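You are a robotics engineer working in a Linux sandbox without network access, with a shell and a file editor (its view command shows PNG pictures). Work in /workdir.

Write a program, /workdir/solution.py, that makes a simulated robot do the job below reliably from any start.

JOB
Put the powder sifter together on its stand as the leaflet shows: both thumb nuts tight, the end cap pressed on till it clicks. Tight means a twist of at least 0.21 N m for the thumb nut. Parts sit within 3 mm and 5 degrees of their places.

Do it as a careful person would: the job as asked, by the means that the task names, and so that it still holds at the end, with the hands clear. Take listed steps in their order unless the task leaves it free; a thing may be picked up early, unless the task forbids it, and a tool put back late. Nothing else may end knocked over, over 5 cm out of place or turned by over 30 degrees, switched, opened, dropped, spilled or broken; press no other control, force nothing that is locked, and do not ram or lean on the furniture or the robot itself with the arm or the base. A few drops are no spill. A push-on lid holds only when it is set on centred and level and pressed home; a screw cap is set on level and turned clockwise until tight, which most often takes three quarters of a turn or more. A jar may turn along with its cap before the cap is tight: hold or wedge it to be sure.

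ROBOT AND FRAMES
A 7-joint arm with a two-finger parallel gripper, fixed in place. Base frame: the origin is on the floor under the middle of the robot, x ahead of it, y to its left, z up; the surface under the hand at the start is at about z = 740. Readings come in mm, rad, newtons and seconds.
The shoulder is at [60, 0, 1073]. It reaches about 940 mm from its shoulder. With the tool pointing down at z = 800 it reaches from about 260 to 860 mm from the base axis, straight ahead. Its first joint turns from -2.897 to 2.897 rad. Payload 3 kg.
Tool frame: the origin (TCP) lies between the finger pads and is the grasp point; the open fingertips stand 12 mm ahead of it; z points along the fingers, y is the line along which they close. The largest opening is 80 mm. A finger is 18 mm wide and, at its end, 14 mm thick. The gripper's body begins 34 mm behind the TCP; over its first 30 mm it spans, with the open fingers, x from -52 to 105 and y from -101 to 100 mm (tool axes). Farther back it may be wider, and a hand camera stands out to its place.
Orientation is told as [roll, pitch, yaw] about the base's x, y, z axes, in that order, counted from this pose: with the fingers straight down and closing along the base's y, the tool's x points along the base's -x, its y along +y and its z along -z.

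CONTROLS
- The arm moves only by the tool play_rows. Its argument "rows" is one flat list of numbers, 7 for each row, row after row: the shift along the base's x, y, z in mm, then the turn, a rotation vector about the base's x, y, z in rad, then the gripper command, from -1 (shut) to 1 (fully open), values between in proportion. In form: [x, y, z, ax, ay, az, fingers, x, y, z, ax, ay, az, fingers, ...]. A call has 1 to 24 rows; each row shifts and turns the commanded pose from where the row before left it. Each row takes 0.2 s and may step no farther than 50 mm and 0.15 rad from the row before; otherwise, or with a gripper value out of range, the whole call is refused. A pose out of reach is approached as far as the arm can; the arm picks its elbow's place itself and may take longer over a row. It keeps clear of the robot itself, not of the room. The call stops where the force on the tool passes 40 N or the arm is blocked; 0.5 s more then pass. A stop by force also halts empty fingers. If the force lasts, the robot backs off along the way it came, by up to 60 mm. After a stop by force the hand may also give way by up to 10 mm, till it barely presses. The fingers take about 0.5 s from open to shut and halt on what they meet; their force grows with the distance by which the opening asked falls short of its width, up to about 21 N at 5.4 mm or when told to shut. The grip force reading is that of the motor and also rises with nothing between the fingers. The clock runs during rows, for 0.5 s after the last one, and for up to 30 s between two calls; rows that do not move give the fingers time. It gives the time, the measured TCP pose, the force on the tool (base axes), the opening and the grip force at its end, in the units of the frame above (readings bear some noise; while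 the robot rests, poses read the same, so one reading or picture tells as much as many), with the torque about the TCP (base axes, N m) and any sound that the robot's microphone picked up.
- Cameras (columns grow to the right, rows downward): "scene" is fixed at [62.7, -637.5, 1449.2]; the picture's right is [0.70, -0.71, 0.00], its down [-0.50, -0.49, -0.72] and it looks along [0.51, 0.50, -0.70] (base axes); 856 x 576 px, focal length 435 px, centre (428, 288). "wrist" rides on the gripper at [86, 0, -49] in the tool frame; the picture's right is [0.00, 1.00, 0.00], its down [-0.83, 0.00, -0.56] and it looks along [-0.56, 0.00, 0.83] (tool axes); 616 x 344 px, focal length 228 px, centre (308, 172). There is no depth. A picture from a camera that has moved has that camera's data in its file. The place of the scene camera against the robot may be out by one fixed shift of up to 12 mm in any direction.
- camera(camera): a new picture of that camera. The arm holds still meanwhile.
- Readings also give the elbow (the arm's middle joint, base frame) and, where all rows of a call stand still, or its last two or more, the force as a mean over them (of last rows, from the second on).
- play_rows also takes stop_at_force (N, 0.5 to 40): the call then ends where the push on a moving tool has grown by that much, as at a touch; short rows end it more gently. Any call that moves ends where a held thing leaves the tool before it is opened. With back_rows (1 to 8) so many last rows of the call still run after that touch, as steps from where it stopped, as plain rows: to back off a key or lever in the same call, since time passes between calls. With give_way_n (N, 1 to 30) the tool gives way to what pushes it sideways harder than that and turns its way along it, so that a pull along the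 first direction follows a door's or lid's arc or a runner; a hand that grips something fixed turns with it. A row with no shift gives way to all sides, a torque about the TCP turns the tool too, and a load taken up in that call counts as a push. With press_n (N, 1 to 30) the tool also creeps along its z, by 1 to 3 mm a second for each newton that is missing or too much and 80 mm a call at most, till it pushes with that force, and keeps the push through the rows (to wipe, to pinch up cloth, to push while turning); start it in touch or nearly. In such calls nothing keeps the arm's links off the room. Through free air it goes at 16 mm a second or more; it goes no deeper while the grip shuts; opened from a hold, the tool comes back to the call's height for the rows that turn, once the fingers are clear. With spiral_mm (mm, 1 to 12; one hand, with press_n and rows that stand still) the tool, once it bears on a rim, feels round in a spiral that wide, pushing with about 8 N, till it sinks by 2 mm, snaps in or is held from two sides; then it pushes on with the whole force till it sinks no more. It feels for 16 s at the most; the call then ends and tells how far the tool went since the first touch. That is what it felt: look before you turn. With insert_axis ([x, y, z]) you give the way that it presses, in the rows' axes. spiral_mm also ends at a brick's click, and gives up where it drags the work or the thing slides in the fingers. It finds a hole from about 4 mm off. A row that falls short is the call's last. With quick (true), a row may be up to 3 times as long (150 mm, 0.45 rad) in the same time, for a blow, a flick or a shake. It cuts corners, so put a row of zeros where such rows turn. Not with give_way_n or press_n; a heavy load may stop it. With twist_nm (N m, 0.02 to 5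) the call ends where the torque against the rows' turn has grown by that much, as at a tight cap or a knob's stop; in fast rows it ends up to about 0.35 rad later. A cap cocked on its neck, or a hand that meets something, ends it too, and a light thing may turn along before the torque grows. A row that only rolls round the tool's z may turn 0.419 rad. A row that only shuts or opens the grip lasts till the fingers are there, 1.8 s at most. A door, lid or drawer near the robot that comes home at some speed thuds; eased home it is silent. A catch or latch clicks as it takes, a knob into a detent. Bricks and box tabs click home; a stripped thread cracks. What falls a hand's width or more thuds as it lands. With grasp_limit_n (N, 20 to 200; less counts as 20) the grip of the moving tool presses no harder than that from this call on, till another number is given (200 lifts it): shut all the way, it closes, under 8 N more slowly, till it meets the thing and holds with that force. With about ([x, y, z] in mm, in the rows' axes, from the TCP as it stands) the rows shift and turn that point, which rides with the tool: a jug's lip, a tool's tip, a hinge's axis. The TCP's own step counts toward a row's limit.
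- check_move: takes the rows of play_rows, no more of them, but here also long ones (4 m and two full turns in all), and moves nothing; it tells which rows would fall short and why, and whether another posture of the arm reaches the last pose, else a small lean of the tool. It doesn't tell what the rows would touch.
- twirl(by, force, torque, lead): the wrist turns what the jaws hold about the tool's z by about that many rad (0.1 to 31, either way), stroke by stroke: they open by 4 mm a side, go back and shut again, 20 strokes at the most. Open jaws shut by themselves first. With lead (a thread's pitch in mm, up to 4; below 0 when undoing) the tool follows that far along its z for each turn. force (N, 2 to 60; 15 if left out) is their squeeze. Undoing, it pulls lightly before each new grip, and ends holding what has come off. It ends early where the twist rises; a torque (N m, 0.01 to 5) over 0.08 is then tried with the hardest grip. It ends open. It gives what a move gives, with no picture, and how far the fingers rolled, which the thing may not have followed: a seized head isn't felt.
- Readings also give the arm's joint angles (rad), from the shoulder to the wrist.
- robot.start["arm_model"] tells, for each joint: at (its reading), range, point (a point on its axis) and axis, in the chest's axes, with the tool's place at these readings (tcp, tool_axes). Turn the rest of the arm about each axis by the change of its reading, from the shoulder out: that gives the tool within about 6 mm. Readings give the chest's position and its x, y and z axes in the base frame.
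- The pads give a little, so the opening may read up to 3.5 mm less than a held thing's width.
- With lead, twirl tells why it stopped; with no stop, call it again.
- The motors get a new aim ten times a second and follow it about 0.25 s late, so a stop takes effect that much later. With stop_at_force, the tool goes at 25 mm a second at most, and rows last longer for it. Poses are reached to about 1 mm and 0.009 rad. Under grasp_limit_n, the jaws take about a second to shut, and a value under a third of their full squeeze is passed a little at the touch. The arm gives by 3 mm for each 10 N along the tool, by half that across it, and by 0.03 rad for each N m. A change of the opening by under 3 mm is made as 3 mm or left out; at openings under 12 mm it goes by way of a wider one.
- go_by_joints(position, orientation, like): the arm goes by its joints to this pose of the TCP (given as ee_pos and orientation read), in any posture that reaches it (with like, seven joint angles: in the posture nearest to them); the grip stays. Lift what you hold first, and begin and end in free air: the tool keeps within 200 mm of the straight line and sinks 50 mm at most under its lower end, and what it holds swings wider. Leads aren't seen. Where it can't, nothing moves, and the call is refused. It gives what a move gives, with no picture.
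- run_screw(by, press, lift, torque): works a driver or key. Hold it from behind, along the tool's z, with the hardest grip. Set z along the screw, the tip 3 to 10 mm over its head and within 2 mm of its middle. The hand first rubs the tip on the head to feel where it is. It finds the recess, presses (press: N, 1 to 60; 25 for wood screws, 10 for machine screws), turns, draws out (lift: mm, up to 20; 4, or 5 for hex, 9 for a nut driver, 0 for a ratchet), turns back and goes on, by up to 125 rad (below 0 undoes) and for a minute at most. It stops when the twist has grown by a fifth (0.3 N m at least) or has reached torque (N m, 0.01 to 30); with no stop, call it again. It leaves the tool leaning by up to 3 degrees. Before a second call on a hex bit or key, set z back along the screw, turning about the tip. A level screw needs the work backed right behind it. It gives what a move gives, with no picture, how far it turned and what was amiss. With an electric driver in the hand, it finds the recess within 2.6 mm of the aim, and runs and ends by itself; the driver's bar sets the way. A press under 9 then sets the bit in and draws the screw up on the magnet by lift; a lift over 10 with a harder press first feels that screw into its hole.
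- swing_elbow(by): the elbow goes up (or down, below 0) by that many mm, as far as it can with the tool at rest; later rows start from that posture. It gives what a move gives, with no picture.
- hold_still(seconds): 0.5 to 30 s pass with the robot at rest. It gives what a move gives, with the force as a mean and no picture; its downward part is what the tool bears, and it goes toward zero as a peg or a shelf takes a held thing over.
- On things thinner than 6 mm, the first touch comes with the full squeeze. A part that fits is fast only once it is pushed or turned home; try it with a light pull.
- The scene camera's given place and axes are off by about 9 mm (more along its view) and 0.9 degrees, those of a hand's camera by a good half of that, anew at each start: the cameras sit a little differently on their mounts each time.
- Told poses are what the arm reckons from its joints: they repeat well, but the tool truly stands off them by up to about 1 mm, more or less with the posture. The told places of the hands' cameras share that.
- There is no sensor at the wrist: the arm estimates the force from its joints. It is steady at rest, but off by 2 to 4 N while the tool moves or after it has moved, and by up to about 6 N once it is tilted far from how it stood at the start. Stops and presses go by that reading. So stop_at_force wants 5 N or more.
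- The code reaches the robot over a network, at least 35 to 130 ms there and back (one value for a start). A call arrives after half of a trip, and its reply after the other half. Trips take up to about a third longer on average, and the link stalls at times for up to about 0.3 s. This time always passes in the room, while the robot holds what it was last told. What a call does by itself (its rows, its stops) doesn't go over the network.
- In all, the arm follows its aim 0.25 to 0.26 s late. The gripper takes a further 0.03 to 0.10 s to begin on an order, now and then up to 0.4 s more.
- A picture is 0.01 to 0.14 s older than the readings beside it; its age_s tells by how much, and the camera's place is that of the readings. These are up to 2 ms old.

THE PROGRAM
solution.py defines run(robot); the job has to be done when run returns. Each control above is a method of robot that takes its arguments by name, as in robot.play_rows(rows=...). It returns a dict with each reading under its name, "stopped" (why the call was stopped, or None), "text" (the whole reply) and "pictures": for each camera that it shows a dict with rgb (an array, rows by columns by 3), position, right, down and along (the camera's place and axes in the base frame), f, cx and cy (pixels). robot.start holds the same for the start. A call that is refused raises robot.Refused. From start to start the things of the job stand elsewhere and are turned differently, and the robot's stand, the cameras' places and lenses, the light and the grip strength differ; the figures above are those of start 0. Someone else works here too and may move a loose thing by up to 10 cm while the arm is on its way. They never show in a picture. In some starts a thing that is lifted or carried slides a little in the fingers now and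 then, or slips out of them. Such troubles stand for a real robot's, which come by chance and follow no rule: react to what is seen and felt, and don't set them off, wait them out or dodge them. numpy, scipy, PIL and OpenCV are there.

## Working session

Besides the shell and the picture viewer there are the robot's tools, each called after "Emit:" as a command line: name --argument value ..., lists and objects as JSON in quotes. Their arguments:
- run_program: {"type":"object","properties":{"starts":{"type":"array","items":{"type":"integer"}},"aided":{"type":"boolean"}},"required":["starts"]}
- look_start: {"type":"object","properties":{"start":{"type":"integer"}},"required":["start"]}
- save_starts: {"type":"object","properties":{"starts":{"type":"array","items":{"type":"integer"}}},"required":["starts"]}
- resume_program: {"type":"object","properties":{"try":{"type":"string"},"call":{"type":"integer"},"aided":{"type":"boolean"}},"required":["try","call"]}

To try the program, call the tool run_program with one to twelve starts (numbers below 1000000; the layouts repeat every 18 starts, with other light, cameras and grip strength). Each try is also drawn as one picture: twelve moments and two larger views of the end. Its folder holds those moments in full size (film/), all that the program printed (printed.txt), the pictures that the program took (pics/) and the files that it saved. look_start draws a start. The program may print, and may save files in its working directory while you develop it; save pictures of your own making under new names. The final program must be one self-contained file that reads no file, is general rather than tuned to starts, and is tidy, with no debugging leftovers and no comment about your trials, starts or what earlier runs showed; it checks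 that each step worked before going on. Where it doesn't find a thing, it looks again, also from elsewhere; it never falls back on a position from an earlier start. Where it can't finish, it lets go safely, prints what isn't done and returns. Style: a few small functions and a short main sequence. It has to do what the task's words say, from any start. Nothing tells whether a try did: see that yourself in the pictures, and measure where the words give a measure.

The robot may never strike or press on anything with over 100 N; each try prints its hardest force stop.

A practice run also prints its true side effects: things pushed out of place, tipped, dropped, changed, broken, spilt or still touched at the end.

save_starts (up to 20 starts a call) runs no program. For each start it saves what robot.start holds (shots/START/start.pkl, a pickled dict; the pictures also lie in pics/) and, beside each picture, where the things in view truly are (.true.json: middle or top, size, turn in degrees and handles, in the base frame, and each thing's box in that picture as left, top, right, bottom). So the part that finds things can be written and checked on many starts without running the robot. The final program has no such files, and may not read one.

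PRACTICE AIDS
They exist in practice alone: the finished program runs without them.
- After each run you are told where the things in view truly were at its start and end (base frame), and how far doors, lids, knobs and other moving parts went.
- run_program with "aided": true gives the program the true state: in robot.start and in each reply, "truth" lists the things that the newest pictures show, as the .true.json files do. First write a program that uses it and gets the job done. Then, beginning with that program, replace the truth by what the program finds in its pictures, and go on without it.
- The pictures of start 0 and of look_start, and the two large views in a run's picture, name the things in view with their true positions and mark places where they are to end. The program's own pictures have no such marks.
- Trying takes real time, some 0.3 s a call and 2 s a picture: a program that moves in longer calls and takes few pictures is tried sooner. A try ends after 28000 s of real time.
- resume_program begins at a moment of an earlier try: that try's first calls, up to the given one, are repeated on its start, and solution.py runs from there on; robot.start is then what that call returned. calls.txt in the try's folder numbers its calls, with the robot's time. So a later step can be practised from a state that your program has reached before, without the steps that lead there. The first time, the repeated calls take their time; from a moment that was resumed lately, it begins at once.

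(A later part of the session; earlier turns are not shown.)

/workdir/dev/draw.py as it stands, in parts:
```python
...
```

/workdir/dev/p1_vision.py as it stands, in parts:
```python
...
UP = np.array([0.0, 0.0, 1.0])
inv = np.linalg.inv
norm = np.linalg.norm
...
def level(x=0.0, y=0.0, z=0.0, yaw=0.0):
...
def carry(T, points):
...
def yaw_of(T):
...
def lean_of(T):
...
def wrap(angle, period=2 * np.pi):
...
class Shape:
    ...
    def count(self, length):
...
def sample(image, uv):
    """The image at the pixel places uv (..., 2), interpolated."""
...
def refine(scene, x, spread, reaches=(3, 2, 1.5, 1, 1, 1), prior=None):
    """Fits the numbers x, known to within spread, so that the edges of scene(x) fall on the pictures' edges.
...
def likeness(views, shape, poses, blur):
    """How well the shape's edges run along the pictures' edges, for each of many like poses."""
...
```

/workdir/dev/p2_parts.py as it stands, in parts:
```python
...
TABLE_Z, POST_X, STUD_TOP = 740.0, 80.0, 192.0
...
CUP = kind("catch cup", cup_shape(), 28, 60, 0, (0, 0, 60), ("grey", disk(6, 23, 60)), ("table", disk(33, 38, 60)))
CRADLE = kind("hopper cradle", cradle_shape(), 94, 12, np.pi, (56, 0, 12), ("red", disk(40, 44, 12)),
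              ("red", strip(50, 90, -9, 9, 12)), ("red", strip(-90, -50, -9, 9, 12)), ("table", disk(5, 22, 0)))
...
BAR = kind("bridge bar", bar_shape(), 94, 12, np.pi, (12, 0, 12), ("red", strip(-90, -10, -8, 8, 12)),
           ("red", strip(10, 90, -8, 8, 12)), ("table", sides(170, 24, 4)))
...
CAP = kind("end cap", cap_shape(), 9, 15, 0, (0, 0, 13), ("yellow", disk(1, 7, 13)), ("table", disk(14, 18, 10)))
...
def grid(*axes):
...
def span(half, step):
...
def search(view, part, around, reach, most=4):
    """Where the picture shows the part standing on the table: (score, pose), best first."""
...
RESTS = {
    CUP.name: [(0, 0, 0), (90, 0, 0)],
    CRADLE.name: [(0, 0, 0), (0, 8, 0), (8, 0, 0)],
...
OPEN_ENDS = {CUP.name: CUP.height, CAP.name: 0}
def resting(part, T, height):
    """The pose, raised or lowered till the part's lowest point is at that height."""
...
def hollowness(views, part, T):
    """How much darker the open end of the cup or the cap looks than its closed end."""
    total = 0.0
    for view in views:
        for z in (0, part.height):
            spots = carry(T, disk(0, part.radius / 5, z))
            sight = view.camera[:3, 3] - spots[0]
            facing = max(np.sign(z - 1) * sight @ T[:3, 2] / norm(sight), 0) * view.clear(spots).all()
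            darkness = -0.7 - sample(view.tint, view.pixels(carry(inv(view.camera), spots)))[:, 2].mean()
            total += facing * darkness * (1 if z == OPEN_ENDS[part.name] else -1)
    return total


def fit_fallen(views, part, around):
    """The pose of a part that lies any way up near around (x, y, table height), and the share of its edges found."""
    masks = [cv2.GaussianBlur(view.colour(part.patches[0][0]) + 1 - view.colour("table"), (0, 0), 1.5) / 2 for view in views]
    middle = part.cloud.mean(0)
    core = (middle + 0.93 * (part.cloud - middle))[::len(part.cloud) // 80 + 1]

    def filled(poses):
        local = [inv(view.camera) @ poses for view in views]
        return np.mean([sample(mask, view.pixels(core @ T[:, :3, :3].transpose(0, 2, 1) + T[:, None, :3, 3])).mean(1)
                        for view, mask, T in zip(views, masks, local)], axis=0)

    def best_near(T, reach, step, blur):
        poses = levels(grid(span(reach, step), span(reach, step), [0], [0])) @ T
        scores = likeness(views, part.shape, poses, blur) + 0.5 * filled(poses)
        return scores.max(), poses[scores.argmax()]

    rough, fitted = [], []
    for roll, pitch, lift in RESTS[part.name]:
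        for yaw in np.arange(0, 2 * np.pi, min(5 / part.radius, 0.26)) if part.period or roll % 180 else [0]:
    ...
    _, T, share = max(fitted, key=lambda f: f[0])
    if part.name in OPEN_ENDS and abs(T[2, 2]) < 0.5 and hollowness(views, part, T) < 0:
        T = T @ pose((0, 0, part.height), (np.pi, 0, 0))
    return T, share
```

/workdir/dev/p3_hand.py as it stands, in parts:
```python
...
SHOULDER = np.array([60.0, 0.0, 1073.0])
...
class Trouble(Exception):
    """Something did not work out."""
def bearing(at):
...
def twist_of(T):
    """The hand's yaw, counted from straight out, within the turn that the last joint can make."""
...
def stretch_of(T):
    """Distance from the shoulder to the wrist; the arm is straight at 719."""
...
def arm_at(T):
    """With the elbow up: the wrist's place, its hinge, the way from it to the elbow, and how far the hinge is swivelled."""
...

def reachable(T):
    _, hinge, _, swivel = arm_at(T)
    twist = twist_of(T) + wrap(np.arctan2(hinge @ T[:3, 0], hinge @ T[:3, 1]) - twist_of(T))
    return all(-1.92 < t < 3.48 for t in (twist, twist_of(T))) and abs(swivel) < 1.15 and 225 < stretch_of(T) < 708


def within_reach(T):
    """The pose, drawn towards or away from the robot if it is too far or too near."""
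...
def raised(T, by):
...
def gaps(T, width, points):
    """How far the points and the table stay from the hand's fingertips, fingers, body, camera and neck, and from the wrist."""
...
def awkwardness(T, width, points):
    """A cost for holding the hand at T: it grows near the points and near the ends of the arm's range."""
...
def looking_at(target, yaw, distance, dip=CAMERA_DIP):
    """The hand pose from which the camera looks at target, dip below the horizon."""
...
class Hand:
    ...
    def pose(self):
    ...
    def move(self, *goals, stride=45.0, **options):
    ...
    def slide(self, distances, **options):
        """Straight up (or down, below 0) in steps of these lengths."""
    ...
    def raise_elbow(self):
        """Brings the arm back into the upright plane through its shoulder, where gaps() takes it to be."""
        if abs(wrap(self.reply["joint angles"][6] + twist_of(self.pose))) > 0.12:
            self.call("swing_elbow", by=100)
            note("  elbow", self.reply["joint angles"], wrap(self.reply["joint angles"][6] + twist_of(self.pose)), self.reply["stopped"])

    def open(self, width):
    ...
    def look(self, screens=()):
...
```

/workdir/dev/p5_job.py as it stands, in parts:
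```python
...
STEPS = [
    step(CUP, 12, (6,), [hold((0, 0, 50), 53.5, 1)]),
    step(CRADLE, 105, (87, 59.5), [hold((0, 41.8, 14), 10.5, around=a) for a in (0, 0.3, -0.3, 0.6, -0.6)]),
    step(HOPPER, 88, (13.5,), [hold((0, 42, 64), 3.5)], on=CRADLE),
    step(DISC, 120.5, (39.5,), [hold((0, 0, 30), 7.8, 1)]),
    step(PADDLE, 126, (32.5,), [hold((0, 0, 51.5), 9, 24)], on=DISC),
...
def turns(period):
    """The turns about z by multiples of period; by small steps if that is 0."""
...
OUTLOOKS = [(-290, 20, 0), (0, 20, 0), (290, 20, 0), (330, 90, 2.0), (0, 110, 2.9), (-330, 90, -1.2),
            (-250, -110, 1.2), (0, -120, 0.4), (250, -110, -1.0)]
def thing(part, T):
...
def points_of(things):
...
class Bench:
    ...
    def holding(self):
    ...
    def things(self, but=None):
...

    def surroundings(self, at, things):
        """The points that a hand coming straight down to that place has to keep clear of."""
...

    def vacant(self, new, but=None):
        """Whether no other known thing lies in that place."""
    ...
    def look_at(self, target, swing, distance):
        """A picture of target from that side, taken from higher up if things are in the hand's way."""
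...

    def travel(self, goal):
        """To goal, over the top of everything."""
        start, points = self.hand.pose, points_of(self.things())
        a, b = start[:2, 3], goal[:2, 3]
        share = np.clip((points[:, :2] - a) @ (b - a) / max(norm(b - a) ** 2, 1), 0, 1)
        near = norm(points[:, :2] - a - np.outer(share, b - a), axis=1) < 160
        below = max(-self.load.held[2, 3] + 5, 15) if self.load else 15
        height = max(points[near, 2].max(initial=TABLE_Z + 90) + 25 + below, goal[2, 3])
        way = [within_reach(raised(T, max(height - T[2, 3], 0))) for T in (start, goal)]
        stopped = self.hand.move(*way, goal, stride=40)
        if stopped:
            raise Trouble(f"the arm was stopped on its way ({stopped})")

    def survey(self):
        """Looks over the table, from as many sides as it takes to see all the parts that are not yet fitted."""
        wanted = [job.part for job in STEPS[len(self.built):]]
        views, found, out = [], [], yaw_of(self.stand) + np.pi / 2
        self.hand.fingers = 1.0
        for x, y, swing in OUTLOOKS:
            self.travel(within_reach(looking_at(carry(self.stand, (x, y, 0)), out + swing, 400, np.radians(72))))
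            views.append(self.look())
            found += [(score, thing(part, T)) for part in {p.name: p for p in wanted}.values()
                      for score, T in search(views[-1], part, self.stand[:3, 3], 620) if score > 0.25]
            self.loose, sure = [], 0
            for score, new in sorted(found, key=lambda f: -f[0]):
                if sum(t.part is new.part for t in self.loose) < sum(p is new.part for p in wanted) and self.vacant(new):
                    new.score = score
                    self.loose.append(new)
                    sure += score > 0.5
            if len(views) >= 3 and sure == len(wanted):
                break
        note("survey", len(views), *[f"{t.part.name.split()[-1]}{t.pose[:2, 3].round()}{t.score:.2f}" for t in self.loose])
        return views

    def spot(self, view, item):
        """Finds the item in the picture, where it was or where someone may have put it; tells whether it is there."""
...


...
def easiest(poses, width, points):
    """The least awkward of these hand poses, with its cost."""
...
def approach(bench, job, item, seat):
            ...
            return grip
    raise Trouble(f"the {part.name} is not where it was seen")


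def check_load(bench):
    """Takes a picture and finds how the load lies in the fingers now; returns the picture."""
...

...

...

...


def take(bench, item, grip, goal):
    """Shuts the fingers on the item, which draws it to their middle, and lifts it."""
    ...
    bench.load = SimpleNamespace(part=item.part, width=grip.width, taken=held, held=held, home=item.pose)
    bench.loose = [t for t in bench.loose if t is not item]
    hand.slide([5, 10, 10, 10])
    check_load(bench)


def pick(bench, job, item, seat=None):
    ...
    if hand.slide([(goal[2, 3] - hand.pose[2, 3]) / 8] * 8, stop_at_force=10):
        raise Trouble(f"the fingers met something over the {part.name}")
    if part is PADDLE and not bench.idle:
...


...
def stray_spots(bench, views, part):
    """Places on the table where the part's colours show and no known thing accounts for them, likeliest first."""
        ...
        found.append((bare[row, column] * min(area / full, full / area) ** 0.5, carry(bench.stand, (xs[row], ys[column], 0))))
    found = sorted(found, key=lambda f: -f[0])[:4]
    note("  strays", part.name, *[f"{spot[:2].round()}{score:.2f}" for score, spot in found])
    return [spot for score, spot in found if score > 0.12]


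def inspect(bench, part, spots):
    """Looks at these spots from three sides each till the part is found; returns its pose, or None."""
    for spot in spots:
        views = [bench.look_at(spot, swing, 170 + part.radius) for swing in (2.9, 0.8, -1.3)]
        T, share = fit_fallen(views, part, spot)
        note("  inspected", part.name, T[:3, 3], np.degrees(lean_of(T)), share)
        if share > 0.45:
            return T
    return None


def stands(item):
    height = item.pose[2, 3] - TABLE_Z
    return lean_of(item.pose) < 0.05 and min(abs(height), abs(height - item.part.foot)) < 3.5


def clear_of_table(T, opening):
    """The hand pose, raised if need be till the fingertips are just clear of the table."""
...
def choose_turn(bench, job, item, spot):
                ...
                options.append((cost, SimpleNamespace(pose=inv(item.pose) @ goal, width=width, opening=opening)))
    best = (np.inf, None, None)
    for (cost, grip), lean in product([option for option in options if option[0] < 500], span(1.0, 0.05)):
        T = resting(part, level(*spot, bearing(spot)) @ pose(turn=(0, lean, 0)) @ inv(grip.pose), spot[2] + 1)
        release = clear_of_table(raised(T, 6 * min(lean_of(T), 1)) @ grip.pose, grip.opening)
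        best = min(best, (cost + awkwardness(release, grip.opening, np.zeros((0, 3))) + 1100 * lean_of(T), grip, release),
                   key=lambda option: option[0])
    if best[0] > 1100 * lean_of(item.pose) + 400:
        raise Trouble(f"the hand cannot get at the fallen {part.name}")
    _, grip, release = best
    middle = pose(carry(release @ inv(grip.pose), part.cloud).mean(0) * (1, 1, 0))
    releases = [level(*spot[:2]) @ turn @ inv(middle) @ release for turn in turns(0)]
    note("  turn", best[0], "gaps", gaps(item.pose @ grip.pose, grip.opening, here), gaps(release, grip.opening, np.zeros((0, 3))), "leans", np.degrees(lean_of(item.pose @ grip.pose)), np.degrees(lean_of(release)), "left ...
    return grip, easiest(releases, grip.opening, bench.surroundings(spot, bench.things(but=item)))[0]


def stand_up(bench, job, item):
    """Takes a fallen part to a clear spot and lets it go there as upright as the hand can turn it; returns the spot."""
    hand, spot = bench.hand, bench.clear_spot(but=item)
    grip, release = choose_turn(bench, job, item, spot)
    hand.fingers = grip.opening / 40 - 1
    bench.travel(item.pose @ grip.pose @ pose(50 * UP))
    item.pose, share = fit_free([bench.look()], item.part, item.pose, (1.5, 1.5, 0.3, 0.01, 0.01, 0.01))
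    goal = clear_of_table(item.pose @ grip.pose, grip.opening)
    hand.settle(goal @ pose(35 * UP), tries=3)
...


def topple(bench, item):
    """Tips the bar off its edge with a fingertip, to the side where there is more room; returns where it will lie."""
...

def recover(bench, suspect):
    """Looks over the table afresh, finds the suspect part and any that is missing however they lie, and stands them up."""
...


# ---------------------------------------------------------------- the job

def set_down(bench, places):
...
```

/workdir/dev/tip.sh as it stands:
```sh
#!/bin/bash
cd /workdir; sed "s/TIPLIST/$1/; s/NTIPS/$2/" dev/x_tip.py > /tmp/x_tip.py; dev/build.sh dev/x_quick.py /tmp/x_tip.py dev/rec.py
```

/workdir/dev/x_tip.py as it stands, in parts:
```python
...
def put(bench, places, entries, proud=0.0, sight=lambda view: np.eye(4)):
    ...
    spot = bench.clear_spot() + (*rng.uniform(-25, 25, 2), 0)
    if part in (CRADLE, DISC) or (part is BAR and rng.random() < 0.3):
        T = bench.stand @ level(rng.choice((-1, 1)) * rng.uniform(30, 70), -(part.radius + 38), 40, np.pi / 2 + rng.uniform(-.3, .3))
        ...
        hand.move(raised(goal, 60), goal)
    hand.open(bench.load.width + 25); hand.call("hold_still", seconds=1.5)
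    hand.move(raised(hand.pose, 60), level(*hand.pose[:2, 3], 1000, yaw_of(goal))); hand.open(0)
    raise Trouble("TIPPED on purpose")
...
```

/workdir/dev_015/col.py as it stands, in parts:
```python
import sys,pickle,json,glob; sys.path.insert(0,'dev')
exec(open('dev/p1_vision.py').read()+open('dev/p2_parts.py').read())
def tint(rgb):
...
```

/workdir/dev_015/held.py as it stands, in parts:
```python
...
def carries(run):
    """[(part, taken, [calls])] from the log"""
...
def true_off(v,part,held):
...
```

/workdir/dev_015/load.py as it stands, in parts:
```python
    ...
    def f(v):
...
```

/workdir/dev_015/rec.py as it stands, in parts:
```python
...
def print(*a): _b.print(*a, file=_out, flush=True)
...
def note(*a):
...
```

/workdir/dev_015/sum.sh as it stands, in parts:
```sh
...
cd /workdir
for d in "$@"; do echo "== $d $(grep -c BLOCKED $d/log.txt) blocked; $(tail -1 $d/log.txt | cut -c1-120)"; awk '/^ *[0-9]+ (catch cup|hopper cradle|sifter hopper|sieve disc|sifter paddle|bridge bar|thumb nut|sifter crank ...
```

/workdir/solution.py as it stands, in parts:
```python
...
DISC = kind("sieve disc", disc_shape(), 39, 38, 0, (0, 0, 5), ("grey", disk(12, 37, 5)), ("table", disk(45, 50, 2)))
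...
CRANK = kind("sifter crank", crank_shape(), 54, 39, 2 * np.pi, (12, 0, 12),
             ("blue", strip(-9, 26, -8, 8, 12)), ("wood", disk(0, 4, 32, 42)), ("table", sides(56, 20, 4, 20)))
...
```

View /tmp/m.jpg

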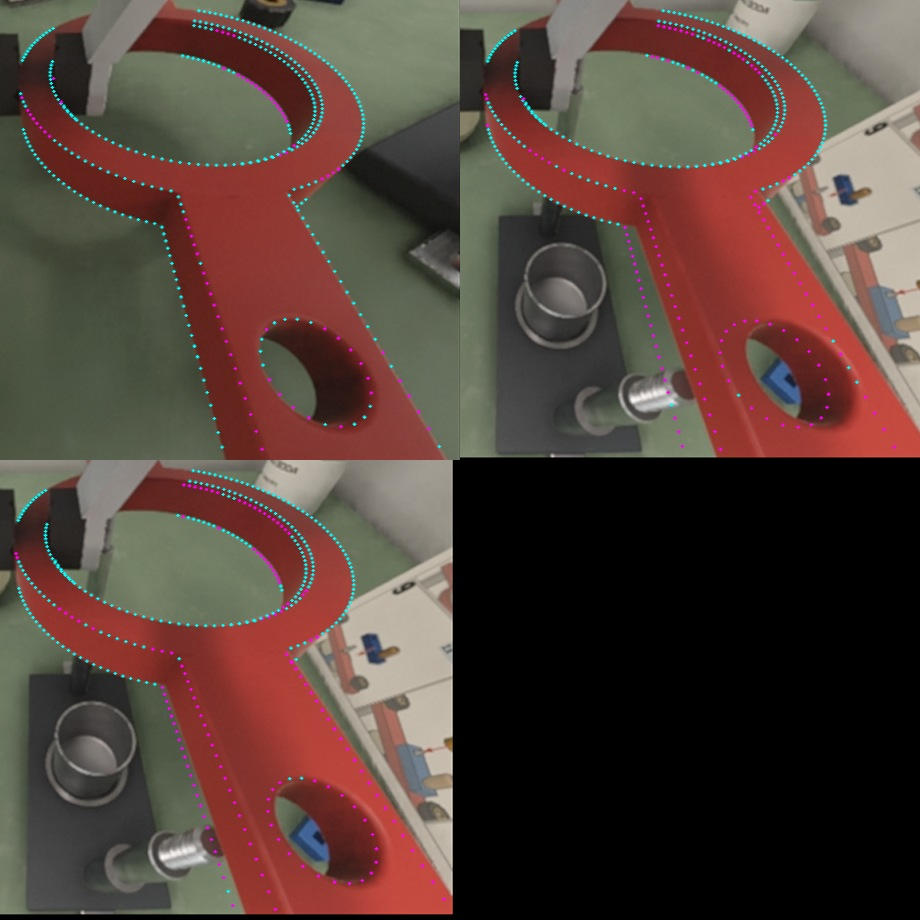

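```bash
cd /workdir; rm -rf dev_019; cp -r dev dev_019; cat > /tmp/t2.py <<'E'
exec(open('/workdir/dev/held.py').read())
def new_check(view,load):
    def moved(x):
        return pose(x[:3] + x[6] * view.hand[2, :3], x[3:6]) @ load.taken @ level(yaw=x[7])
    def fit(x, spread, reaches=(3, 2, 1.5, 1, 1, 1)):
        x, share, _ = refine(lambda x: [(view, load.part.shape, view.hand @ moved(x))], x, spread, reaches, prior=np.zeros(8))
        return share, x
    def sweep(x, ahead=0.0, tip=0.0, sink=0.0, spin=0.0):
        xs = x + grid(span(ahead, 0.5), [0], [0], [0], span(tip, 0.02), [0], span(sink, 0.5), span(spin, 0.005))
        likely = likeness([view], load.part.shape, view.hand @ np.array([moved(x) for x in xs]), 1.5)
        return xs[(likely - np.abs(xs) @ (0.005, 0, 0, 0, 0.1, 0, 0, 0.1)).argmax()]
    a=fit(np.zeros(8),(0.25, 0.6, 0.15, 0.003, 0.002, 0.01, 0.01,1e-4))
    b=fit(sweep(np.zeros(8),tip=0.4,sink=14),(0.25, 0.6, 0.15, 0.003, 0.006, 0.01, 5,1e-4))
    c=max((fit(sweep(x,spin=0.15*bool(load.part.period)),(1.0,1.0,0.15,0.03,0.03,0.01,3,0.03),(5,3,2,1.5,1,1)) for x in (b[1],sweep(np.zeros(8),ahead=7,sink=10))),key=lambda f:f[0])
    pick=a
    for o,m in ((b,0.1),(c,0.15)):
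        if o[0]>pick[0]+m: pick=o
    load.held=moved(pick[1])
    res=(a,b,c,'abc'[[a is pick,b is pick,c is pick].index(True)],[moved(o[1]) for o in (a,b,c)])
    if pick is not a: load.taken=load.held
    return res
for run in sys.argv[1:]:
    L,D,stand,out=carries(run)
    for part,taken,calls in out:
        load=SimpleNamespace(part=part,taken=taken,held=taken)
        for k,i in enumerate(calls[:4]):
            v=D[i]; a,b,c,w,Ts=new_check(v,load)
            if k==0: base=true_off(v,part,Ts[0])[0]
            if w=='c' or (k and '62' in run and part is CRADLE):
                note(run[-7:],part.name,k,i,w,a[0],b[0],c[0],'x',c[1][[0,1,2,6]],np.degrees(c[1][[3,4,5,7]]),'true',*[true_off(v,part,T)[0] for T in Ts])
E
(time python3 /tmp/t2.py runs/015_start6[1-9] runs/015_start7* > /tmp/o1.txt) 2>&1 | grep real & python3 /tmp/t2.py runs/014_* runs/012_* > /tmp/o2.txt; wait; cat /tmp/o1.txt /tmp/o2.txt
```

```text
real	1m36.433s
start61 sifter hopper 0 84 c 0.31 0.52 0.92 x [0.0 1.5 -0.0 0.0] [0.4 -0.0 0.0 -0.0] true [0.9 0.9 -0.4] [0.1 0.9 0.8] [0.8 -0.5 -0.2]
start62 hopper cradle 1 61 b 0.15 0.63 0.77 x [-0.4 0.4 -0.0 -1.5] [0.0 -0.1 0.2 3.0] true [-1.3 0.4 -1.6] [-1.2 -0.1 -0.2] [-1.2 -0.1 -0.2]
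start62 hopper cradle 2 64 a 0.62 0.63 0.77 x [-0.5 0.0 0.0 0.0] [-0.6 -0.0 0.1 2.2] true [-0.7 0.5 -0.3] [-0.7 0.4 -0.3] [-0.8 0.4 -0.3]
start62 hopper cradle 3 66 c 0.65 0.66 0.80 x [-0.6 0.0 -0.0 -0.0] [-0.4 -0.1 0.1 2.2] true [-1.3 -0.4 0.0] [-1.3 -0.4 0.0] [-1.3 -0.4 0.0]
start62 hopper cradle 1 170 b 0.65 0.77 0.78 x [0.2 0.7 -0.0 -0.5] [-0.2 -0.1 0.0 -0.1] true [-0.5 -0.4 -0.6] [-0.6 -0.3 -0.5] [-0.7 -0.3 -0.4]
start62 hopper cradle 2 175 a 0.75 0.76 0.77 x [0.0 0.1 0.0 0.1] [-0.4 -0.1 0.0 -0.0] true [-0.8 0.2 -0.3] [-0.8 0.2 -0.4] [-0.9 0.2 -0.3]
start62 end cap 1 337 c 0.43 0.61 0.77 x [-1.5 -0.2 -0.0 -0.1] [-0.4 -1.7 0.0 -0.0] true [-1.0 -0.4 -0.5] [-1.3 -0.5 0.4] [-0.1 -0.4 -0.6]
start63 sieve disc 2 101 c 0.18 0.15 0.40 x [-7.5 -0.8 0.0 3.0] [0.5 -0.0 0.0 -0.0] true [-0.6 0.3 -0.4] [-0.6 0.4 10.8] [6.8 0.7 -3.5]
start64 hopper cradle 0 40 c 0.16 0.26 0.86 x [-2.1 -1.0 -0.0 -1.2] [-0.1 -0.1 0.9 2.8] true [-2.6 -1.0 -0.7] [-6.4 -1.3 10.0] [-0.3 -0.2 0.3]
start64 hopper cradle 1 44 c 0.12 0.23 0.78 x [1.5 -0.1 0.0 1.5] [1.6 11.5 -0.3 0.4] true [-1.0 -0.1 1.8] [2.0 -1.0 -1.1] [-0.2 -0.1 -0.6]
start64 sifter crank 1 242 c 0.64 0.72 0.93 x [0.4 0.2 0.0 0.8] [0.5 2.4 0.1 0.8] true [-0.0 -0.2 0.2] [-0.0 -0.2 0.1] [-0.1 -0.2 0.1]
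start65 sifter paddle 2 124 c 0.37 0.37 0.57 x [0.8 0.7 -0.0 -0.3] [0.4 0.4 0.0 0.4] true [-1.1 -0.5 0.4] [-0.9 -0.6 0.1] [-1.8 -1.2 0.7]
start65 bridge bar 2 143 c 0.44 0.50 0.68 x [0.3 1.1 0.0 0.4] [-1.5 -0.5 0.0 0.0] true [-0.8 0.6 -0.4] [-0.7 0.7 -0.7] [-1.0 0.4 -0.9]
start65 end cap 0 218 c 0.62 0.77 0.99 x [1.3 0.2 -0.0 -1.4] [-0.5 1.3 -0.0 0.0] true [0.5 -0.2 -0.5] [0.0 -0.4 0.0] [-0.9 -0.3 0.8]
start69 sifter paddle 0 129 c 0.82 0.83 0.98 x [1.1 0.9 -0.0 -0.1] [-1.1 0.6 0.0 0.3] true [-0.6 -0.6 0.2] [-0.3 -0.7 -0.2] [-1.1 -1.0 0.4]
start70 catch cup 0 39 c 0.33 0.38 0.50 x [1.0 0.4 -0.0 -1.0] [0.5 -0.2 0.0 -0.0] true [-0.3 -0.0 -0.7] [-0.7 0.1 -0.1] [-1.2 -0.2 0.2]
start70 catch cup 1 41 c 0.56 0.57 0.81 x [-1.3 0.6 0.0 0.7] [-0.3 -0.3 0.0 0.0] true [-0.9 0.6 -0.0] [-0.8 0.6 -0.0] [0.3 0.1 -0.8]
start70 hopper cradle 0 60 c 0.56 0.69 0.85 x [-0.5 1.5 -0.0 -0.2] [-0.0 -0.1 -0.2 -0.7] true [-0.3 1.3 -0.6] [0.2 0.7 -0.5] [0.6 0.1 -0.9]
start71 sieve disc 2 104 c 0.24 0.20 0.42 x [-7.8 -0.2 0.0 3.4] [-0.1 0.1 -0.0 -0.0] true [-0.6 0.9 0.3] [-0.6 1.1 13.6] [7.2 1.2 -3.0]
start55 catch cup 1 28 c 0.46 0.51 0.73 x [2.1 0.4 -0.0 -0.5] [0.1 0.1 0.0 0.0] true [1.4 -0.0 -0.4] [1.4 -0.1 -0.7] [-0.5 -0.6 0.2]
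start55 sieve disc 2 93 c 0.27 0.20 0.43 x [-6.8 0.1 0.0 3.4] [0.1 1.3 0.0 -0.0] true [0.2 -0.9 0.4] [0.0 -0.9 14.8] [7.2 -1.1 -3.0]
start55 bridge bar 0 131 c 0.57 0.56 1.00 x [-8.9 -0.4 0.0 -0.1] [-0.3 -0.3 0.0 0.0] true [-9.3 -0.5 0.7] [-9.3 -0.5 0.7] [-0.4 -0.5 0.7]
start56 sieve disc 2 104 c 0.24 0.14 0.42 x [-7.4 0.6 0.0 3.8] [0.2 1.0 -0.0 -0.0] true [-0.5 -0.6 0.6] [-0.7 -0.2 15.2] [7.0 -0.7 -3.1]
start59 sieve disc 2 136 c 0.20 0.16 0.37 x [-7.3 -0.6 0.0 2.7] [0.0 0.1 -0.0 -0.0] true [-0.5 -0.1 -0.8] [-0.6 0.0 12.2] [6.6 0.2 -3.6]
start59 bridge bar 0 287 c 0.51 0.51 0.97 x [-9.0 0.3 -0.0 -0.8] [0.3 0.4 -0.0 0.0] true [-10.3 0.4 -1.3] [-10.3 0.4 -1.1] [-1.2 0.4 -0.7]
start59 bridge bar 0 423 c 0.50 0.52 1.00 x [-7.7 0.1 -0.0 -0.9] [0.1 0.3 -0.0 0.1] true [-9.1 -0.1 -1.3] [-9.1 -0.2 -1.0] [-1.4 -0.1 -0.6]
start59 bridge bar 0 531 c 0.51 0.54 0.98 x [-7.1 -0.0 -0.0 -1.2] [0.2 0.3 -0.0 -0.1] true [-8.1 0.4 -1.8] [-8.1 0.4 -1.5] [-0.9 0.4 -1.1]
start59 bridge bar 0 645 c 0.50 0.50 1.00 x [-8.7 0.2 -0.0 -0.7] [0.2 0.3 -0.0 -0.0] true [-9.9 0.8 -0.9] [-9.9 0.8 -0.8] [-1.0 0.8 -0.3]
```

```bash
cd /workdir; cat > /tmp/ed.py <<'E'
import re
def sub(path, old, new):
    s=open(path).read(); assert s.count(old)==1, (s.count(old), old[:60]); open(path,'w').write(s.replace(old,new))
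def between(path, start, end, new):
    s=open(path).read(); i=s.index(start); j=s.index(end,i) if end else len(s); open(path,'w').write(s[:i]+new+s[j:])
P1,P2,P3,P4,P5=['/workdir/dev/'+f for f in ('p1_vision.py','p2_parts.py','p3_hand.py','p4_calib.py','p5_job.py')]
E
cat > /tmp/e1.py <<'E'
exec(open('/tmp/ed.py').read())
between(P5,'def check_load(bench):','def take(bench','''def sight_load(view, load):
    """Finds how the load lies in the fingers: as it was taken, sunk and tipped, or slid in any way.

    The unknowns are 6 numbers in the hand's frame, how far the load has sunk and its spin about its own axis.
    """
    def moved(x):
        return pose(x[:3] + x[6] * view.hand[2, :3], x[3:6]) @ load.taken @ level(yaw=x[7])

    def sweep(x, ahead=0.0, tip=0.0, sink=0.0, spin=0.0):
        xs = x + grid(span(ahead, 0.5), [0], [0], [0], span(tip, 0.02), [0], span(sink, 0.5), span(spin, 0.005))
        likely = likeness([view], load.part.shape, view.hand @ np.array([moved(x) for x in xs]), 1.5)
        return xs[(likely - np.abs(xs) @ (0.005, 0, 0, 0, 0.1, 0, 0, 0.1)).argmax()]

    def fit(x, spread, reaches=(3, 2, 1.5, 1, 1, 1)):
        return refine(lambda x: [(view, load.part.shape, view.hand @ moved(x))], x, spread, reaches, np.zeros(8))[:2]

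    firm, share = fit(np.zeros(8), (0.25, 0.6, 0.15, 0.003, 0.002, 0.01, 0.01, 1e-4))
    sunk, better = fit(sweep(np.zeros(8), tip=0.4, sink=14), (0.25, 0.6, 0.15, 0.003, 0.006, 0.01, 5, 1e-4))
    x, best = (sunk, better) if better > share + 0.1 else (firm, share)
    for start in (sunk, sweep(np.zeros(8), ahead=7, sink=10)) if max(share, better) < 0.75 else ():
        slid, better = fit(sweep(start, spin=0.15), (1, 1, 0.15, 0.03, 0.03, 0.01, 3, 0.03), (5, 3, 2, 1.5, 1, 1))
        if better > max(best + 0.12, 0.62):
            x, best = slid, better
    note("  held", x[[0, 1, 2, 6]], np.degrees(x[[3, 4, 5, 7]]), share, best, view.width, "" if x is firm else "SUNK" if x is sunk else "SLID")
    load.held = moved(x)
    if x is not firm:
        load.taken = load.held


def check_load(bench):
    """Makes sure that the load is still in the fingers and sees how it lies there; returns the picture."""
    if not bench.holding():
        note("  EMPTY", bench.hand.width, bench.hand.pose[:3, 3], bench.hand.reply["stopped"])
        raise Trouble(f"the {bench.load.part.name} is not in the fingers")
    view = bench.look()
    note_width = view.width = bench.hand.width
    sight_load(view, bench.load)
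    return view


'''.replace('    note_width = view.width = bench.hand.width\n','').replace(', view.width, ',', '))

between(P5,'    def travel(self, goal):','    def survey(self)','''    def travel(self, goal):
        """To goal, over the top of everything; a hand that leans far is carried upright."""
        way, points = [self.hand.pose, goal], points_of(self.things())
        a, b = (T[:2, 3] for T in way)
        share = np.clip((points[:, :2] - a) @ (b - a) / max(norm(b - a) ** 2, 1), 0, 1)
        near = norm(points[:, :2] - a - np.outer(share, b - a), axis=1) < 160
        if max(map(lean_of, way)) > 0.55:
            way[1:1] = [level(*T[:3, 3], yaw_of(T)) for T in way]
        load = carry(self.load.held, self.load.part.cloud) if self.load else np.zeros((1, 3))
        below = max(10, *[-(load @ T[2, :3]).min() for T in way])
        height = max(points[near, 2].max(initial=TABLE_Z + 90) + 30 + below, goal[2, 3])
        stopped = self.hand.move(*[within_reach(raised(T, max(height - T[2, 3], 0))) for T in way], goal, stride=40)
        if stopped:
            raise Trouble(f"the arm was stopped on its way ({stopped})")

''')

between(P5,'    def survey(self)','    def spot(self','''    def survey(self):
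        """Looks over the table, from as many sides as it takes to see all the parts that are not yet fitted."""
        wanted, out = [job.part for job in STEPS[len(self.built):]], yaw_of(self.stand) + np.pi / 2
        views, found = [], [(0.35, t) for t in self.loose]
        self.hand.fingers = 1.0
        for x, y, swing in OUTLOOKS:
            self.travel(within_reach(looking_at(carry(self.stand, (x, y, 0)), out + swing, 400, np.radians(72))))
            views.append(self.look())
            found += [(score, thing(part, T)) for part in {p.name: p for p in wanted}.values()
                      for score, T in search(views[-1], part, self.stand[:3, 3], 620) if score > 0.25]
            self.loose, sure = [], 0
            for score, new in sorted(found, key=lambda f: -f[0]):
                if self.lacks(new.part) and self.vacant(new):
                    new.score = score
                    self.loose.append(new)
                    sure += score > 0.5
            if len(views) >= 3 and sure == len(wanted):
                break
        note("survey", len(views), *[f"{t.part.name.split()[-1]}{t.pose[:2, 3].round()}{t.score:.2f}" for t in self.loose])
        return views

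''')
sub(P5,'''    def surroundings(self, at''','''    def lacks(self, part):
        return sum(t.part is part for t in self.loose + self.built) < sum(job.part is part for job in STEPS)

    def forget(self, item):
        self.loose = [t for t in self.loose if t is not item]

    def surroundings(self, at''')
sub(P5,"    bench.loose = [t for t in bench.loose if t is not item]\n    hand.slide([5, 10, 10, 10])","    bench.forget(item)\n    hand.slide([5, 10, 10, 10])")
sub(P5,'''    raise Trouble(f"the {part.name} is not where it was seen")''','''    bench.forget(item)
    raise Trouble(f"the {part.name} is not where it was seen")''')
sub(P5,'''        raise Trouble(f"the fingers met something over the {part.name}")''','''        bench.forget(item)
        raise Trouble(f"the fingers met something over the {part.name}")''')

between(P5,'def inspect(bench','def stands(','''def inspect(bench, part, spots):
    """Looks at these spots from three sides each till the part is plainly seen; returns its likeliest pose."""
    found = []
    for spot in spots:
        views = [bench.look_at(spot, swing, 170 + part.radius) for swing in (2.9, 0.8, -1.3)]
        found.append(fit_fallen(views, part, spot))
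        note("  inspected", part.name, found[-1][0][:3, 3], np.degrees(lean_of(found[-1][0])), found[-1][1])
        if found[-1][1] > 0.58:
            break
    T, share = max(found, key=lambda f: f[1], default=(None, 0))
    if share < 0.45:
        raise Trouble(f"the {part.name} is not to be seen")
    return T


''')
between(P5,'def recover(bench','\n# ---------------------------------------------------------------- the job','''def recover(bench, part):
    """Looks over the table afresh; if that part has gone astray, finds it however it lies and stands it up."""
    job, known = next(job for job in STEPS if job.part is part), [t.pose for t in bench.loose if t.part is part]
    views, spots = bench.survey(), []
    for t in bench.loose:
        if t.part is part and all(norm((t.pose - T)[:2, 3]) > 8 for T in known):
            spots.append(np.r_[t.pose[:2, 3], bench.stand[2, 3]])
            bench.forget(t)
    while bench.lacks(part):
        spots += stray_spots(bench, views, part)
        item = thing(part, inspect(bench, part, spots))
        bench.loose.append(item)
        for _ in range(4):
            if not stands(item):
                note("RIGHTING", part.name)
                on_edge = part is BAR and abs(item.pose[2, 1]) > 0.7
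                item.pose = inspect(bench, part, [topple(bench, item) if on_edge else stand_up(bench, job, item)])
        if not stands(item):
            raise Trouble(f"the {part.name} does not stay upright")
        item.pose = level(*item.pose[:3, 3], yaw_of(item.pose))

''')
sub(P2,"CUP.name: [(0, 0, 0), (90, 0, 0)],","CUP.name: [(0, 0, 0), (90, 0, 0), (180, 0, 0)],")
sub(P2,"darkness = -0.7 - sample(","darkness = 0.45 * abs(T[2, 2]) - 0.7 - sample(")
sub(P2,"if part.name in OPEN_ENDS and abs(T[2, 2]) < 0.5 and hollowness","if (part is CUP or part is CAP and abs(T[2, 2]) < 0.5) and hollowness")
E
python3 /tmp/e1.py; grep -n "def stray_spots" -A24 dev/p5_job.py | head -5; ls /tmp/*.py | head -50
```

```text
444:def stray_spots(bench, views, part):
445-    """Places on the table where the part's colours show and no known thing accounts for them, likeliest first."""
446-    xs, ys = span(640, 3), span(330, 3)
447-    spots = carry(bench.stand, grid(xs, ys, [np.ptp(part.cloud, axis=0).min() / 2.5]))
448-    tallies = np.zeros((3, len(spots)))
/tmp/a.py
/tmp/b.py
/tmp/d3.py
/tmp/d4.py
/tmp/d5.py
/tmp/e1.py
/tmp/e2.py
/tmp/e3.py
/tmp/ed.py
/tmp/ff.py
/tmp/fs.py
/tmp/lay.py
/tmp/ortho.py
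/tmp/sl.py
/tmp/t1.py
/tmp/t2.py
/tmp/t3.py
/tmp/v.py
/tmp/x.py
/tmp/x_tip.py
```

```bash
cd /workdir; cat > /tmp/e1.py <<'E'
exec(open('/tmp/ed.py').read())
sub(P5,'''    job, known = next(job for job in STEPS if job.part is part), [t.pose for t in bench.loose if t.part is part]
''','''    bench.loose = [t for t in bench.loose if stands(t)]
    job, known = next(job for job in STEPS if job.part is part), [t.pose for t in bench.loose if t.part is part]
''')
sub(P5,'''        spots += stray_spots(bench, views, part)
        item = thing(part, inspect(bench, part, spots))
''','''        seen = [spots.pop()] if spots else []
        item = thing(part, inspect(bench, part, seen + stray_spots(bench, views, part)))
''')
sub(P5,'''    found = sorted(found, key=lambda f: -f[0])[:4]
''','''    found = sorted((f for f in found if 200 < norm((f[1] - SHOULDER)[:2]) < 860), key=lambda f: -f[0])[:4]
''')
between(P5,'''    best = (np.inf, None, None)
    for (cost, grip), lean in''','def stand_up','''    best = (np.inf, None, None)
    for (cost, grip), lean in product([option for option in options if option[0] < 500], span(1.0, 0.05)):
        askew = level(*spot, bearing(spot) + np.pi / 2 - 0.5 * np.sign(lean))
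        T = resting(part, askew @ pose(turn=(0, lean, 0)) @ inv(grip.pose), spot[2] + 1)
        release = clear_of_table(raised(T, 6 * min(lean_of(T), 1)) @ grip.pose, grip.opening)
        best = min(best, (cost + awkwardness(release, grip.opening, np.zeros((0, 3))) + 1100 * lean_of(T), grip, release),
                   key=lambda option: option[0])
    if best[0] > 1100 * lean_of(item.pose) + 400:
        raise Trouble(f"the hand cannot get at the fallen {part.name}")
    _, grip, release = best
    middle = pose(carry(release @ inv(grip.pose), part.cloud).mean(0) * (1, 1, 0))
    releases = [level(*spot[:2]) @ turn @ inv(middle) @ release for turn in turns(0)]
    if lean_of(release @ inv(grip.pose)) > 0.5:
        releases = [T for T in releases if abs(np.cos(twist_of(T))) < 0.55]
    note("  turn", best[0], "gaps", gaps(item.pose @ grip.pose, grip.opening, here), gaps(release, grip.opening, np.zeros((0, 3))), "leans", np.degrees(lean_of(item.pose @ grip.pose)), np.degrees(lean_of(release)), "left", np.degrees(lean_of(release @ inv(grip.pose))), "twist", twist_of(item.pose @ grip.pose), "width", grip.width)
    return grip, easiest(releases, grip.opening, bench.surroundings(spot, bench.things(but=item)))[0]


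''')
sub(P5,'''    bench.travel(item.pose @ grip.pose @ pose(50 * UP))
''','''    bench.travel(item.pose @ grip.pose @ pose(50 * UP))
    hand.raise_elbow()
''')
sub(P3,'''def reachable(T):
    _, hinge, _, swivel = arm_at(T)
    twist = twist_of(T) + wrap(np.arctan2(hinge @ T[:3, 0], hinge @ T[:3, 1]) - twist_of(T))
    return all(-1.92 < t < 3.48 for t in (twist, twist_of(T))) and abs(swivel) < 1.15 and 225 < stretch_of(T) < 708
''','''def roll_of(T):
    """The hand's turn against the wrist's hinge."""
    hinge = arm_at(T)[1]
    return twist_of(T) + wrap(np.arctan2(hinge @ T[:3, 0], hinge @ T[:3, 1]) - twist_of(T))


def reachable(T):
    return all(-1.92 < t < 3.48 for t in (twist_of(T), roll_of(T))) and abs(arm_at(T)[3]) < 1.15 and 225 < stretch_of(T) < 708
''')
sub(P3,'''        if abs(wrap(self.reply["joint angles"][6] + twist_of(self.pose))) > 0.12:''','''        if abs(wrap(self.reply["joint angles"][6] + roll_of(self.pose))) > 0.12 + 0.3 * lean_of(self.pose):''')
sub(P3,'''wrap(self.reply["joint angles"][6] + twist_of(self.pose)), self''','''wrap(self.reply["joint angles"][6] + roll_of(self.pose)), self''')
E
python3 /tmp/e1.py; cat dev/plan_test.py; python3 - <<'E'
import time
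exec(open('/workdir/dev/load.py').read())
T=level(500,100,800,0.3); P=np.random.rand(3000,3)*300+(400,0,740)
t=time.time()
for _ in range(200): awkwardness(T,40,P)
print((time.time()-t)/200)
t=time.time()
for _ in range(200): awkwardness(T,40,P[:0])
print((time.time()-t)/200)
E
```

```text
exec(open('dev/load.py').read())
_note=note; note=lambda *a: out.append(' '.join(map(str,a)))
ims=[]
def pick(b,job,item): 
    g,c=choose_grip(b,job,item,b.things(but=item)); out.append(f'(now {c:.0f} L{np.degrees(lean_of(g.pose)):.0f})'); b.loose=[t for t in b.loose if t is not item]; b.cur=item
def set_down(b,places): b.loose.append(thing(b.cur.part,places[0])); out.append(str(carry(inv(b.stand),places[0][:3,3]).round()))
for d in sorted(glob.glob('runs/012_*')):
    B=pickle.load(open(d+'/bench.pkl','rb')); S=B['stand']
    b=Bench.__new__(Bench); b.stand=S; b.built=[]; b.idle=[]; b.load=None
    b.loose=[thing(KINDS[n],T) for n,T,sc in B['loose']]
    L,V=views(d); X,Y=np.meshgrid(np.arange(-660,660,3.),np.arange(560,100,-3.)); P=carry(S,np.c_[X.ravel(),Y.ravel(),0*X.ravel()]); stack=[]
    for v in V:
        v.camera=v.hand@B['mount']; ok=v.clear(P)&(carry(inv(v.camera),P)[:,2]>0); stack.append(np.where(ok[:,None],sample(v.rgb,v.pixels(carry(inv(v.camera),P))).astype(float),np.nan))
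    b.backdrop=far_side(V[:8],S)
    im=np.nan_to_num(np.nanmedian(stack,0)).reshape(X.shape+(3,)).astype(np.uint8)
    for p in carry(inv(S),b.backdrop):
        if abs(p[2])<1: cv2.circle(im,(int((p[0]+660)/3),int((560-p[1])/3)),1,(255,0,255),-1)
    cv2.putText(im,d[-2:],(5,20),0,.7,(255,255,0),2); ims.append(im)
    out=[]; t0=time.time()
    for job in STEPS:
        make_room(b)
        item=next(t for t in b.loose if t.part is job.part)
        g,c=choose_grip(b,job,item,b.things(but=item),S@job.seat)
        if g is None: out.append('IMPOSSIBLE '+job.part.name)
        else:
            gp=gaps(item.pose@g.pose,g.opening,b.surroundings(item.pose[:3,3],b.things(but=item)))
            if c>70 or gp[1:].min()<12 or job.part is CRANK: out.append(f"{job.part.name.split()[-1]} c{c:.0f} {g.pose[:2,3].round()} L{np.degrees(lean_of(g.pose)):.0f} {gp.clip(-99,99).round().astype(int)}")
        b.loose=[t for t in b.loose if t is not item]; b.built.append(thing(job.part,S@job.seat))
        if job.part is PADDLE: b.idle.append(thing(BLOCK,item.pose))
    print(d[-2:],round(time.time()-t0,1),' | '.join(out))
mont(ims,4)
0.002433779239654541
0.0008569705486297607
```

```bash
cd /workdir; cat > /tmp/e1.py <<'E'
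exec(open('/tmp/ed.py').read())
X='/workdir/dev/x_tip.py'
between(X,'    if part in (CRADLE, DISC) or','    hand.open(bench.load.width + 25)','''    if part is CRADLE or (part is BAR and rng.random() < 0.3):
        T = bench.stand @ level(rng.choice((-1, 1)) * rng.uniform(30, 70), -(part.radius + 38), 40, np.pi / 2 + rng.uniform(-.3, .3))
        goal = easiest([T @ turn @ inv(bench.load.held) for turn in turns(part.period)], 40, bench.surroundings(T[:3, 3], bench.things()))[0]
    else:
        tilt = rng.uniform(1.05, 1.3)
        goal = level(*spot[:2], TABLE_Z, bearing(spot) + 0.7) @ pose(turn=(0, tilt, 0))
        if part in (BAR, CRANK): goal = level(*spot[:2], TABLE_Z, bearing(spot) + 0.7 + 1.57) @ pose(turn=(min(tilt, 1.1), 0, 0))
        goal = raised(goal, TABLE_Z + rng.uniform(8, 30) - carry(goal @ bench.load.held, part.cloud)[:, 2].min())
        while gaps(goal, 80, bench.surroundings(spot, bench.things())).min() < 10: goal = raised(goal, 5)
    bench.travel(goal)
''')
sub(X,'''    hand.move(raised(hand.pose, 60), level(*hand.pose[:2, 3], 1000, yaw_of(goal))); hand.open(0)''','''    hand.move(raised(hand.pose, 60), level(*hand.pose[:2, 3], 1000, yaw_of(goal))); hand.open(0)''')
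E
python3 /tmp/e1.py; sed -i 's/if \$(NF-2)-\$(NF-3)>0.3/XX/; s|/SLID/{if ($(NF-2)-$(NF-3)>0.3) print p,$0}|/SLID\|SUNK/{if ($(NF-1)-$(NF-2)>0.3) print p,$0}|' dev/sum.sh; cat dev/sum.sh; dev/tip.sh "'cup hopper disc paddle bar nut crank cap'.split()" 4; python3 -c "import ast;ast.parse(open('solution.py').read())"
```

```text
#!/bin/bash
cd /workdir
for d in "$@"; do echo "== $d $(grep -c BLOCKED $d/log.txt) blocked; $(tail -1 $d/log.txt | cut -c1-120)"; awk '/^ *[0-9]+ (catch cup|hopper cradle|sifter hopper|sieve disc|sifter paddle|bridge bar|thumb nut|sifter crank|end cap)$/{p=$NF} /BLOCK|TROUBLE|MOVED|ROOM|EMPTY|LOST|Error|RIGHT/{print p,$0} /SLID|SUNK/{if ($(NF-1)-$(NF-2)>0.3) print p,$0}' $d/log.txt | sed 's/  */ /g' | cut -c1-${W:-170} | head -${N:-8}; done
```

Emit:
run_program --starts '[87,88,89,90]' --aided true

```text
start 87: the program ran to its end; ended at 828 s after 449 calls; force stops 0; side effects: none; picture: runs/020_start87/film.png
truly, at the start (base frame, mm): catch cup middle [204.0, 357.0, 770.0], turned -150.0 degrees; hopper cradle middle [187.0, 602.0, 746.0], turned 41.0 degrees; sifter hopper middle [357.0, 597.0, 776.0], turned 33.0 degrees; sieve disc middle [577.0, 305.0, 759.0], turned 42.0 degrees; sifter paddle middle [669.0, 238.0, 788.0], turned -33.0 degrees; bridge bar middle [641.0, 419.0, 746.0], turned -47.0 degrees; sifter crank middle [406.0, 470.0, 759.0], turned -108.0 degrees; thumb nut middle [219.0, 509.0, 748.0], turned 134.0 degrees; thumb nut middle [514.0, 412.0, 748.0], turned 41.0 degrees; end cap middle [425.0, 135.0, 748.0], turned -27.0 degrees
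truly, at the end (base frame, mm): catch cup middle [360.0, 390.0, 782.0], turned -75.0 degrees; hopper cradle middle [361.0, 389.0, 851.0], turned 135.0 degrees; sifter hopper middle [361.0, 389.0, 864.0], turned 64.0 degrees; sieve disc middle [361.0, 389.0, 880.0], turned 116.0 degrees; sifter paddle middle [361.0, 390.0, 902.0], turned -45.0 degrees; bridge bar middle [361.0, 390.0, 911.0], turned -45.0 degrees; sifter crank middle [376.0, 374.0, 937.0], turned -46.0 degrees; thumb nut middle [304.0, 446.0, 932.0], turned 149.0 degrees; thumb nut middle [417.0, 333.0, 932.0], turned -36.0 degrees; end cap middle [362.0, 390.0, 939.0], turned 17.0 degrees

start 88: the program ran to its end; ended at 942 s after 335 calls; force stops 0; side effects: none; picture: runs/020_start88/film.png
truly, at the start (base frame, mm): catch cup middle [201.0, 484.0, 770.0], turned 38.0 degrees; hopper cradle middle [266.0, 678.0, 746.0], turned -153.0 degrees; sifter hopper middle [1.0, 665.0, 776.0], turned 50.0 degrees; sieve disc middle [580.0, 390.0, 759.0], turned -73.0 degrees; sifter paddle middle [546.0, 216.0, 788.0], turned -40.0 degrees; bridge bar middle [787.0, 306.0, 746.0], turned -22.0 degrees; sifter crank middle [591.0, 89.0, 759.0], turned -109.0 degrees; thumb nut middle [540.0, 536.0, 748.0], turned 137.0 degrees; thumb nut middle [485.0, 566.0, 748.0], turned 48.0 degrees; end cap middle [748.0, 471.0, 748.0], turned -49.0 degrees; peg block middle [546.0, 216.0, 754.0], turned -40.0 degrees
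truly, at the end (base frame, mm): catch cup middle [706.0, 317.0, 773.0], turned -80.0 degrees; hopper cradle middle [266.0, 678.0, 746.0], turned -153.0 degrees; sifter hopper middle [1.0, 665.0, 776.0], turned 50.0 degrees; sieve disc middle [580.0, 390.0, 759.0], turned -73.0 degrees; sifter paddle middle [546.0, 216.0, 788.0], turned -40.0 degrees; bridge bar middle [792.0, 313.0, 746.0], turned -28.0 degrees; sifter crank middle [591.0, 89.0, 759.0], turned -109.0 degrees; thumb nut middle [540.0, 536.0, 748.0], turned 137.0 degrees; thumb nut middle [485.0, 566.0, 748.0], turned 48.0 degrees; end cap middle [748.0, 471.0, 748.0], turned -49.0 degrees

start 89: the program ran to its end; ended at 1001 s after 503 calls; force stops 0; side effects: none; picture: runs/020_start89/film.png
truly, at the start (base frame, mm): catch cup middle [383.0, 299.0, 770.0], turned 8.0 degrees; hopper cradle middle [587.0, 322.0, 746.0], turned 138.0 degrees; sifter hopper middle [442.0, 537.0, 776.0], turned 62.0 degrees; sieve disc middle [374.0, -10.0, 759.0], turned -161.0 degrees; sifter paddle middle [378.0, -180.0, 788.0], turned -108.0 degrees; bridge bar middle [589.0, -13.0, 746.0], turned 100.0 degrees; sifter crank middle [500.0, -250.0, 759.0], turned -122.0 degrees; thumb nut middle [471.0, -5.0, 748.0], turned -163.0 degrees; thumb nut middle [408.0, 373.0, 748.0], turned -166.0 degrees; end cap middle [717.0, -10.0, 748.0], turned 141.0 degrees
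truly, at the end (base frame, mm): catch cup middle [480.0, 170.0, 782.0], turned 95.0 degrees; hopper cradle middle [480.0, 170.0, 851.0], turned 90.0 degrees; sifter hopper middle [480.0, 171.0, 864.0], turned 46.0 degrees; sieve disc middle [480.0, 171.0, 880.0], turned -141.0 degrees; sifter paddle middle [480.0, 171.0, 902.0], turned -90.0 degrees; bridge bar middle [480.0, 170.0, 911.0], turned -90.0 degrees; sifter crank middle [480.0, 149.0, 937.0], turned -90.0 degrees; thumb nut middle [480.0, 250.0, 932.0], turned -133.0 degrees; thumb nut middle [480.0, 90.0, 932.0], turned -147.0 degrees; end cap middle [480.0, 171.0, 938.0], turned -159.0 degrees; leaflet middle [847.0, 253.0, 873.0], turned -95.0 degrees

start 90: the program ran to its end; ended at 1134 s after 499 calls; force stops 0; side effects: none; picture: runs/020_start90/film.png
truly, at the start (base frame, mm): catch cup middle [488.0, -234.0, 770.0], turned 143.0 degrees; hopper cradle middle [792.0, -119.0, 746.0], turned 26.0 degrees; sifter hopper middle [616.0, -91.0, 776.0], turned -55.0 degrees; sieve disc middle [316.0, -409.0, 759.0], turned -107.0 degrees; sifter paddle middle [352.0, -531.0, 788.0], turned -126.0 degrees; bridge bar middle [566.0, -616.0, 746.0], turned 81.0 degrees; sifter crank middle [468.0, -508.0, 759.0], turned 80.0 degrees; thumb nut middle [412.0, -363.0, 748.0], turned -26.0 degrees; thumb nut middle [643.0, -408.0, 748.0], turned -103.0 degrees; end cap middle [424.0, -452.0, 748.0], turned -51.0 degrees
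truly, at the end (base frame, mm): catch cup middle [601.0, -290.0, 782.0], turned 172.0 degrees; hopper cradle middle [601.0, -290.0, 851.0], turned 45.0 degrees; sifter hopper middle [601.0, -291.0, 864.0], turned -33.0 degrees; sieve disc middle [602.0, -290.0, 880.0], turned -167.0 degrees; sifter paddle middle [602.0, -290.0, 902.0], turned -135.0 degrees; bridge bar middle [601.0, -291.0, 911.0], turned -135.0 degrees; sifter crank middle [707.0, -35.0, 751.0], turned -39.0 degrees; thumb nut middle [658.0, -233.0, 932.0], turned 33.0 degrees; thumb nut middle [545.0, -346.0, 932.0], turned 121.0 degrees; end cap middle [424.0, -452.0, 748.0], turned -51.0 degrees; leaflet middle [885.0, -432.0, 873.0], turned -138.0 degrees
```

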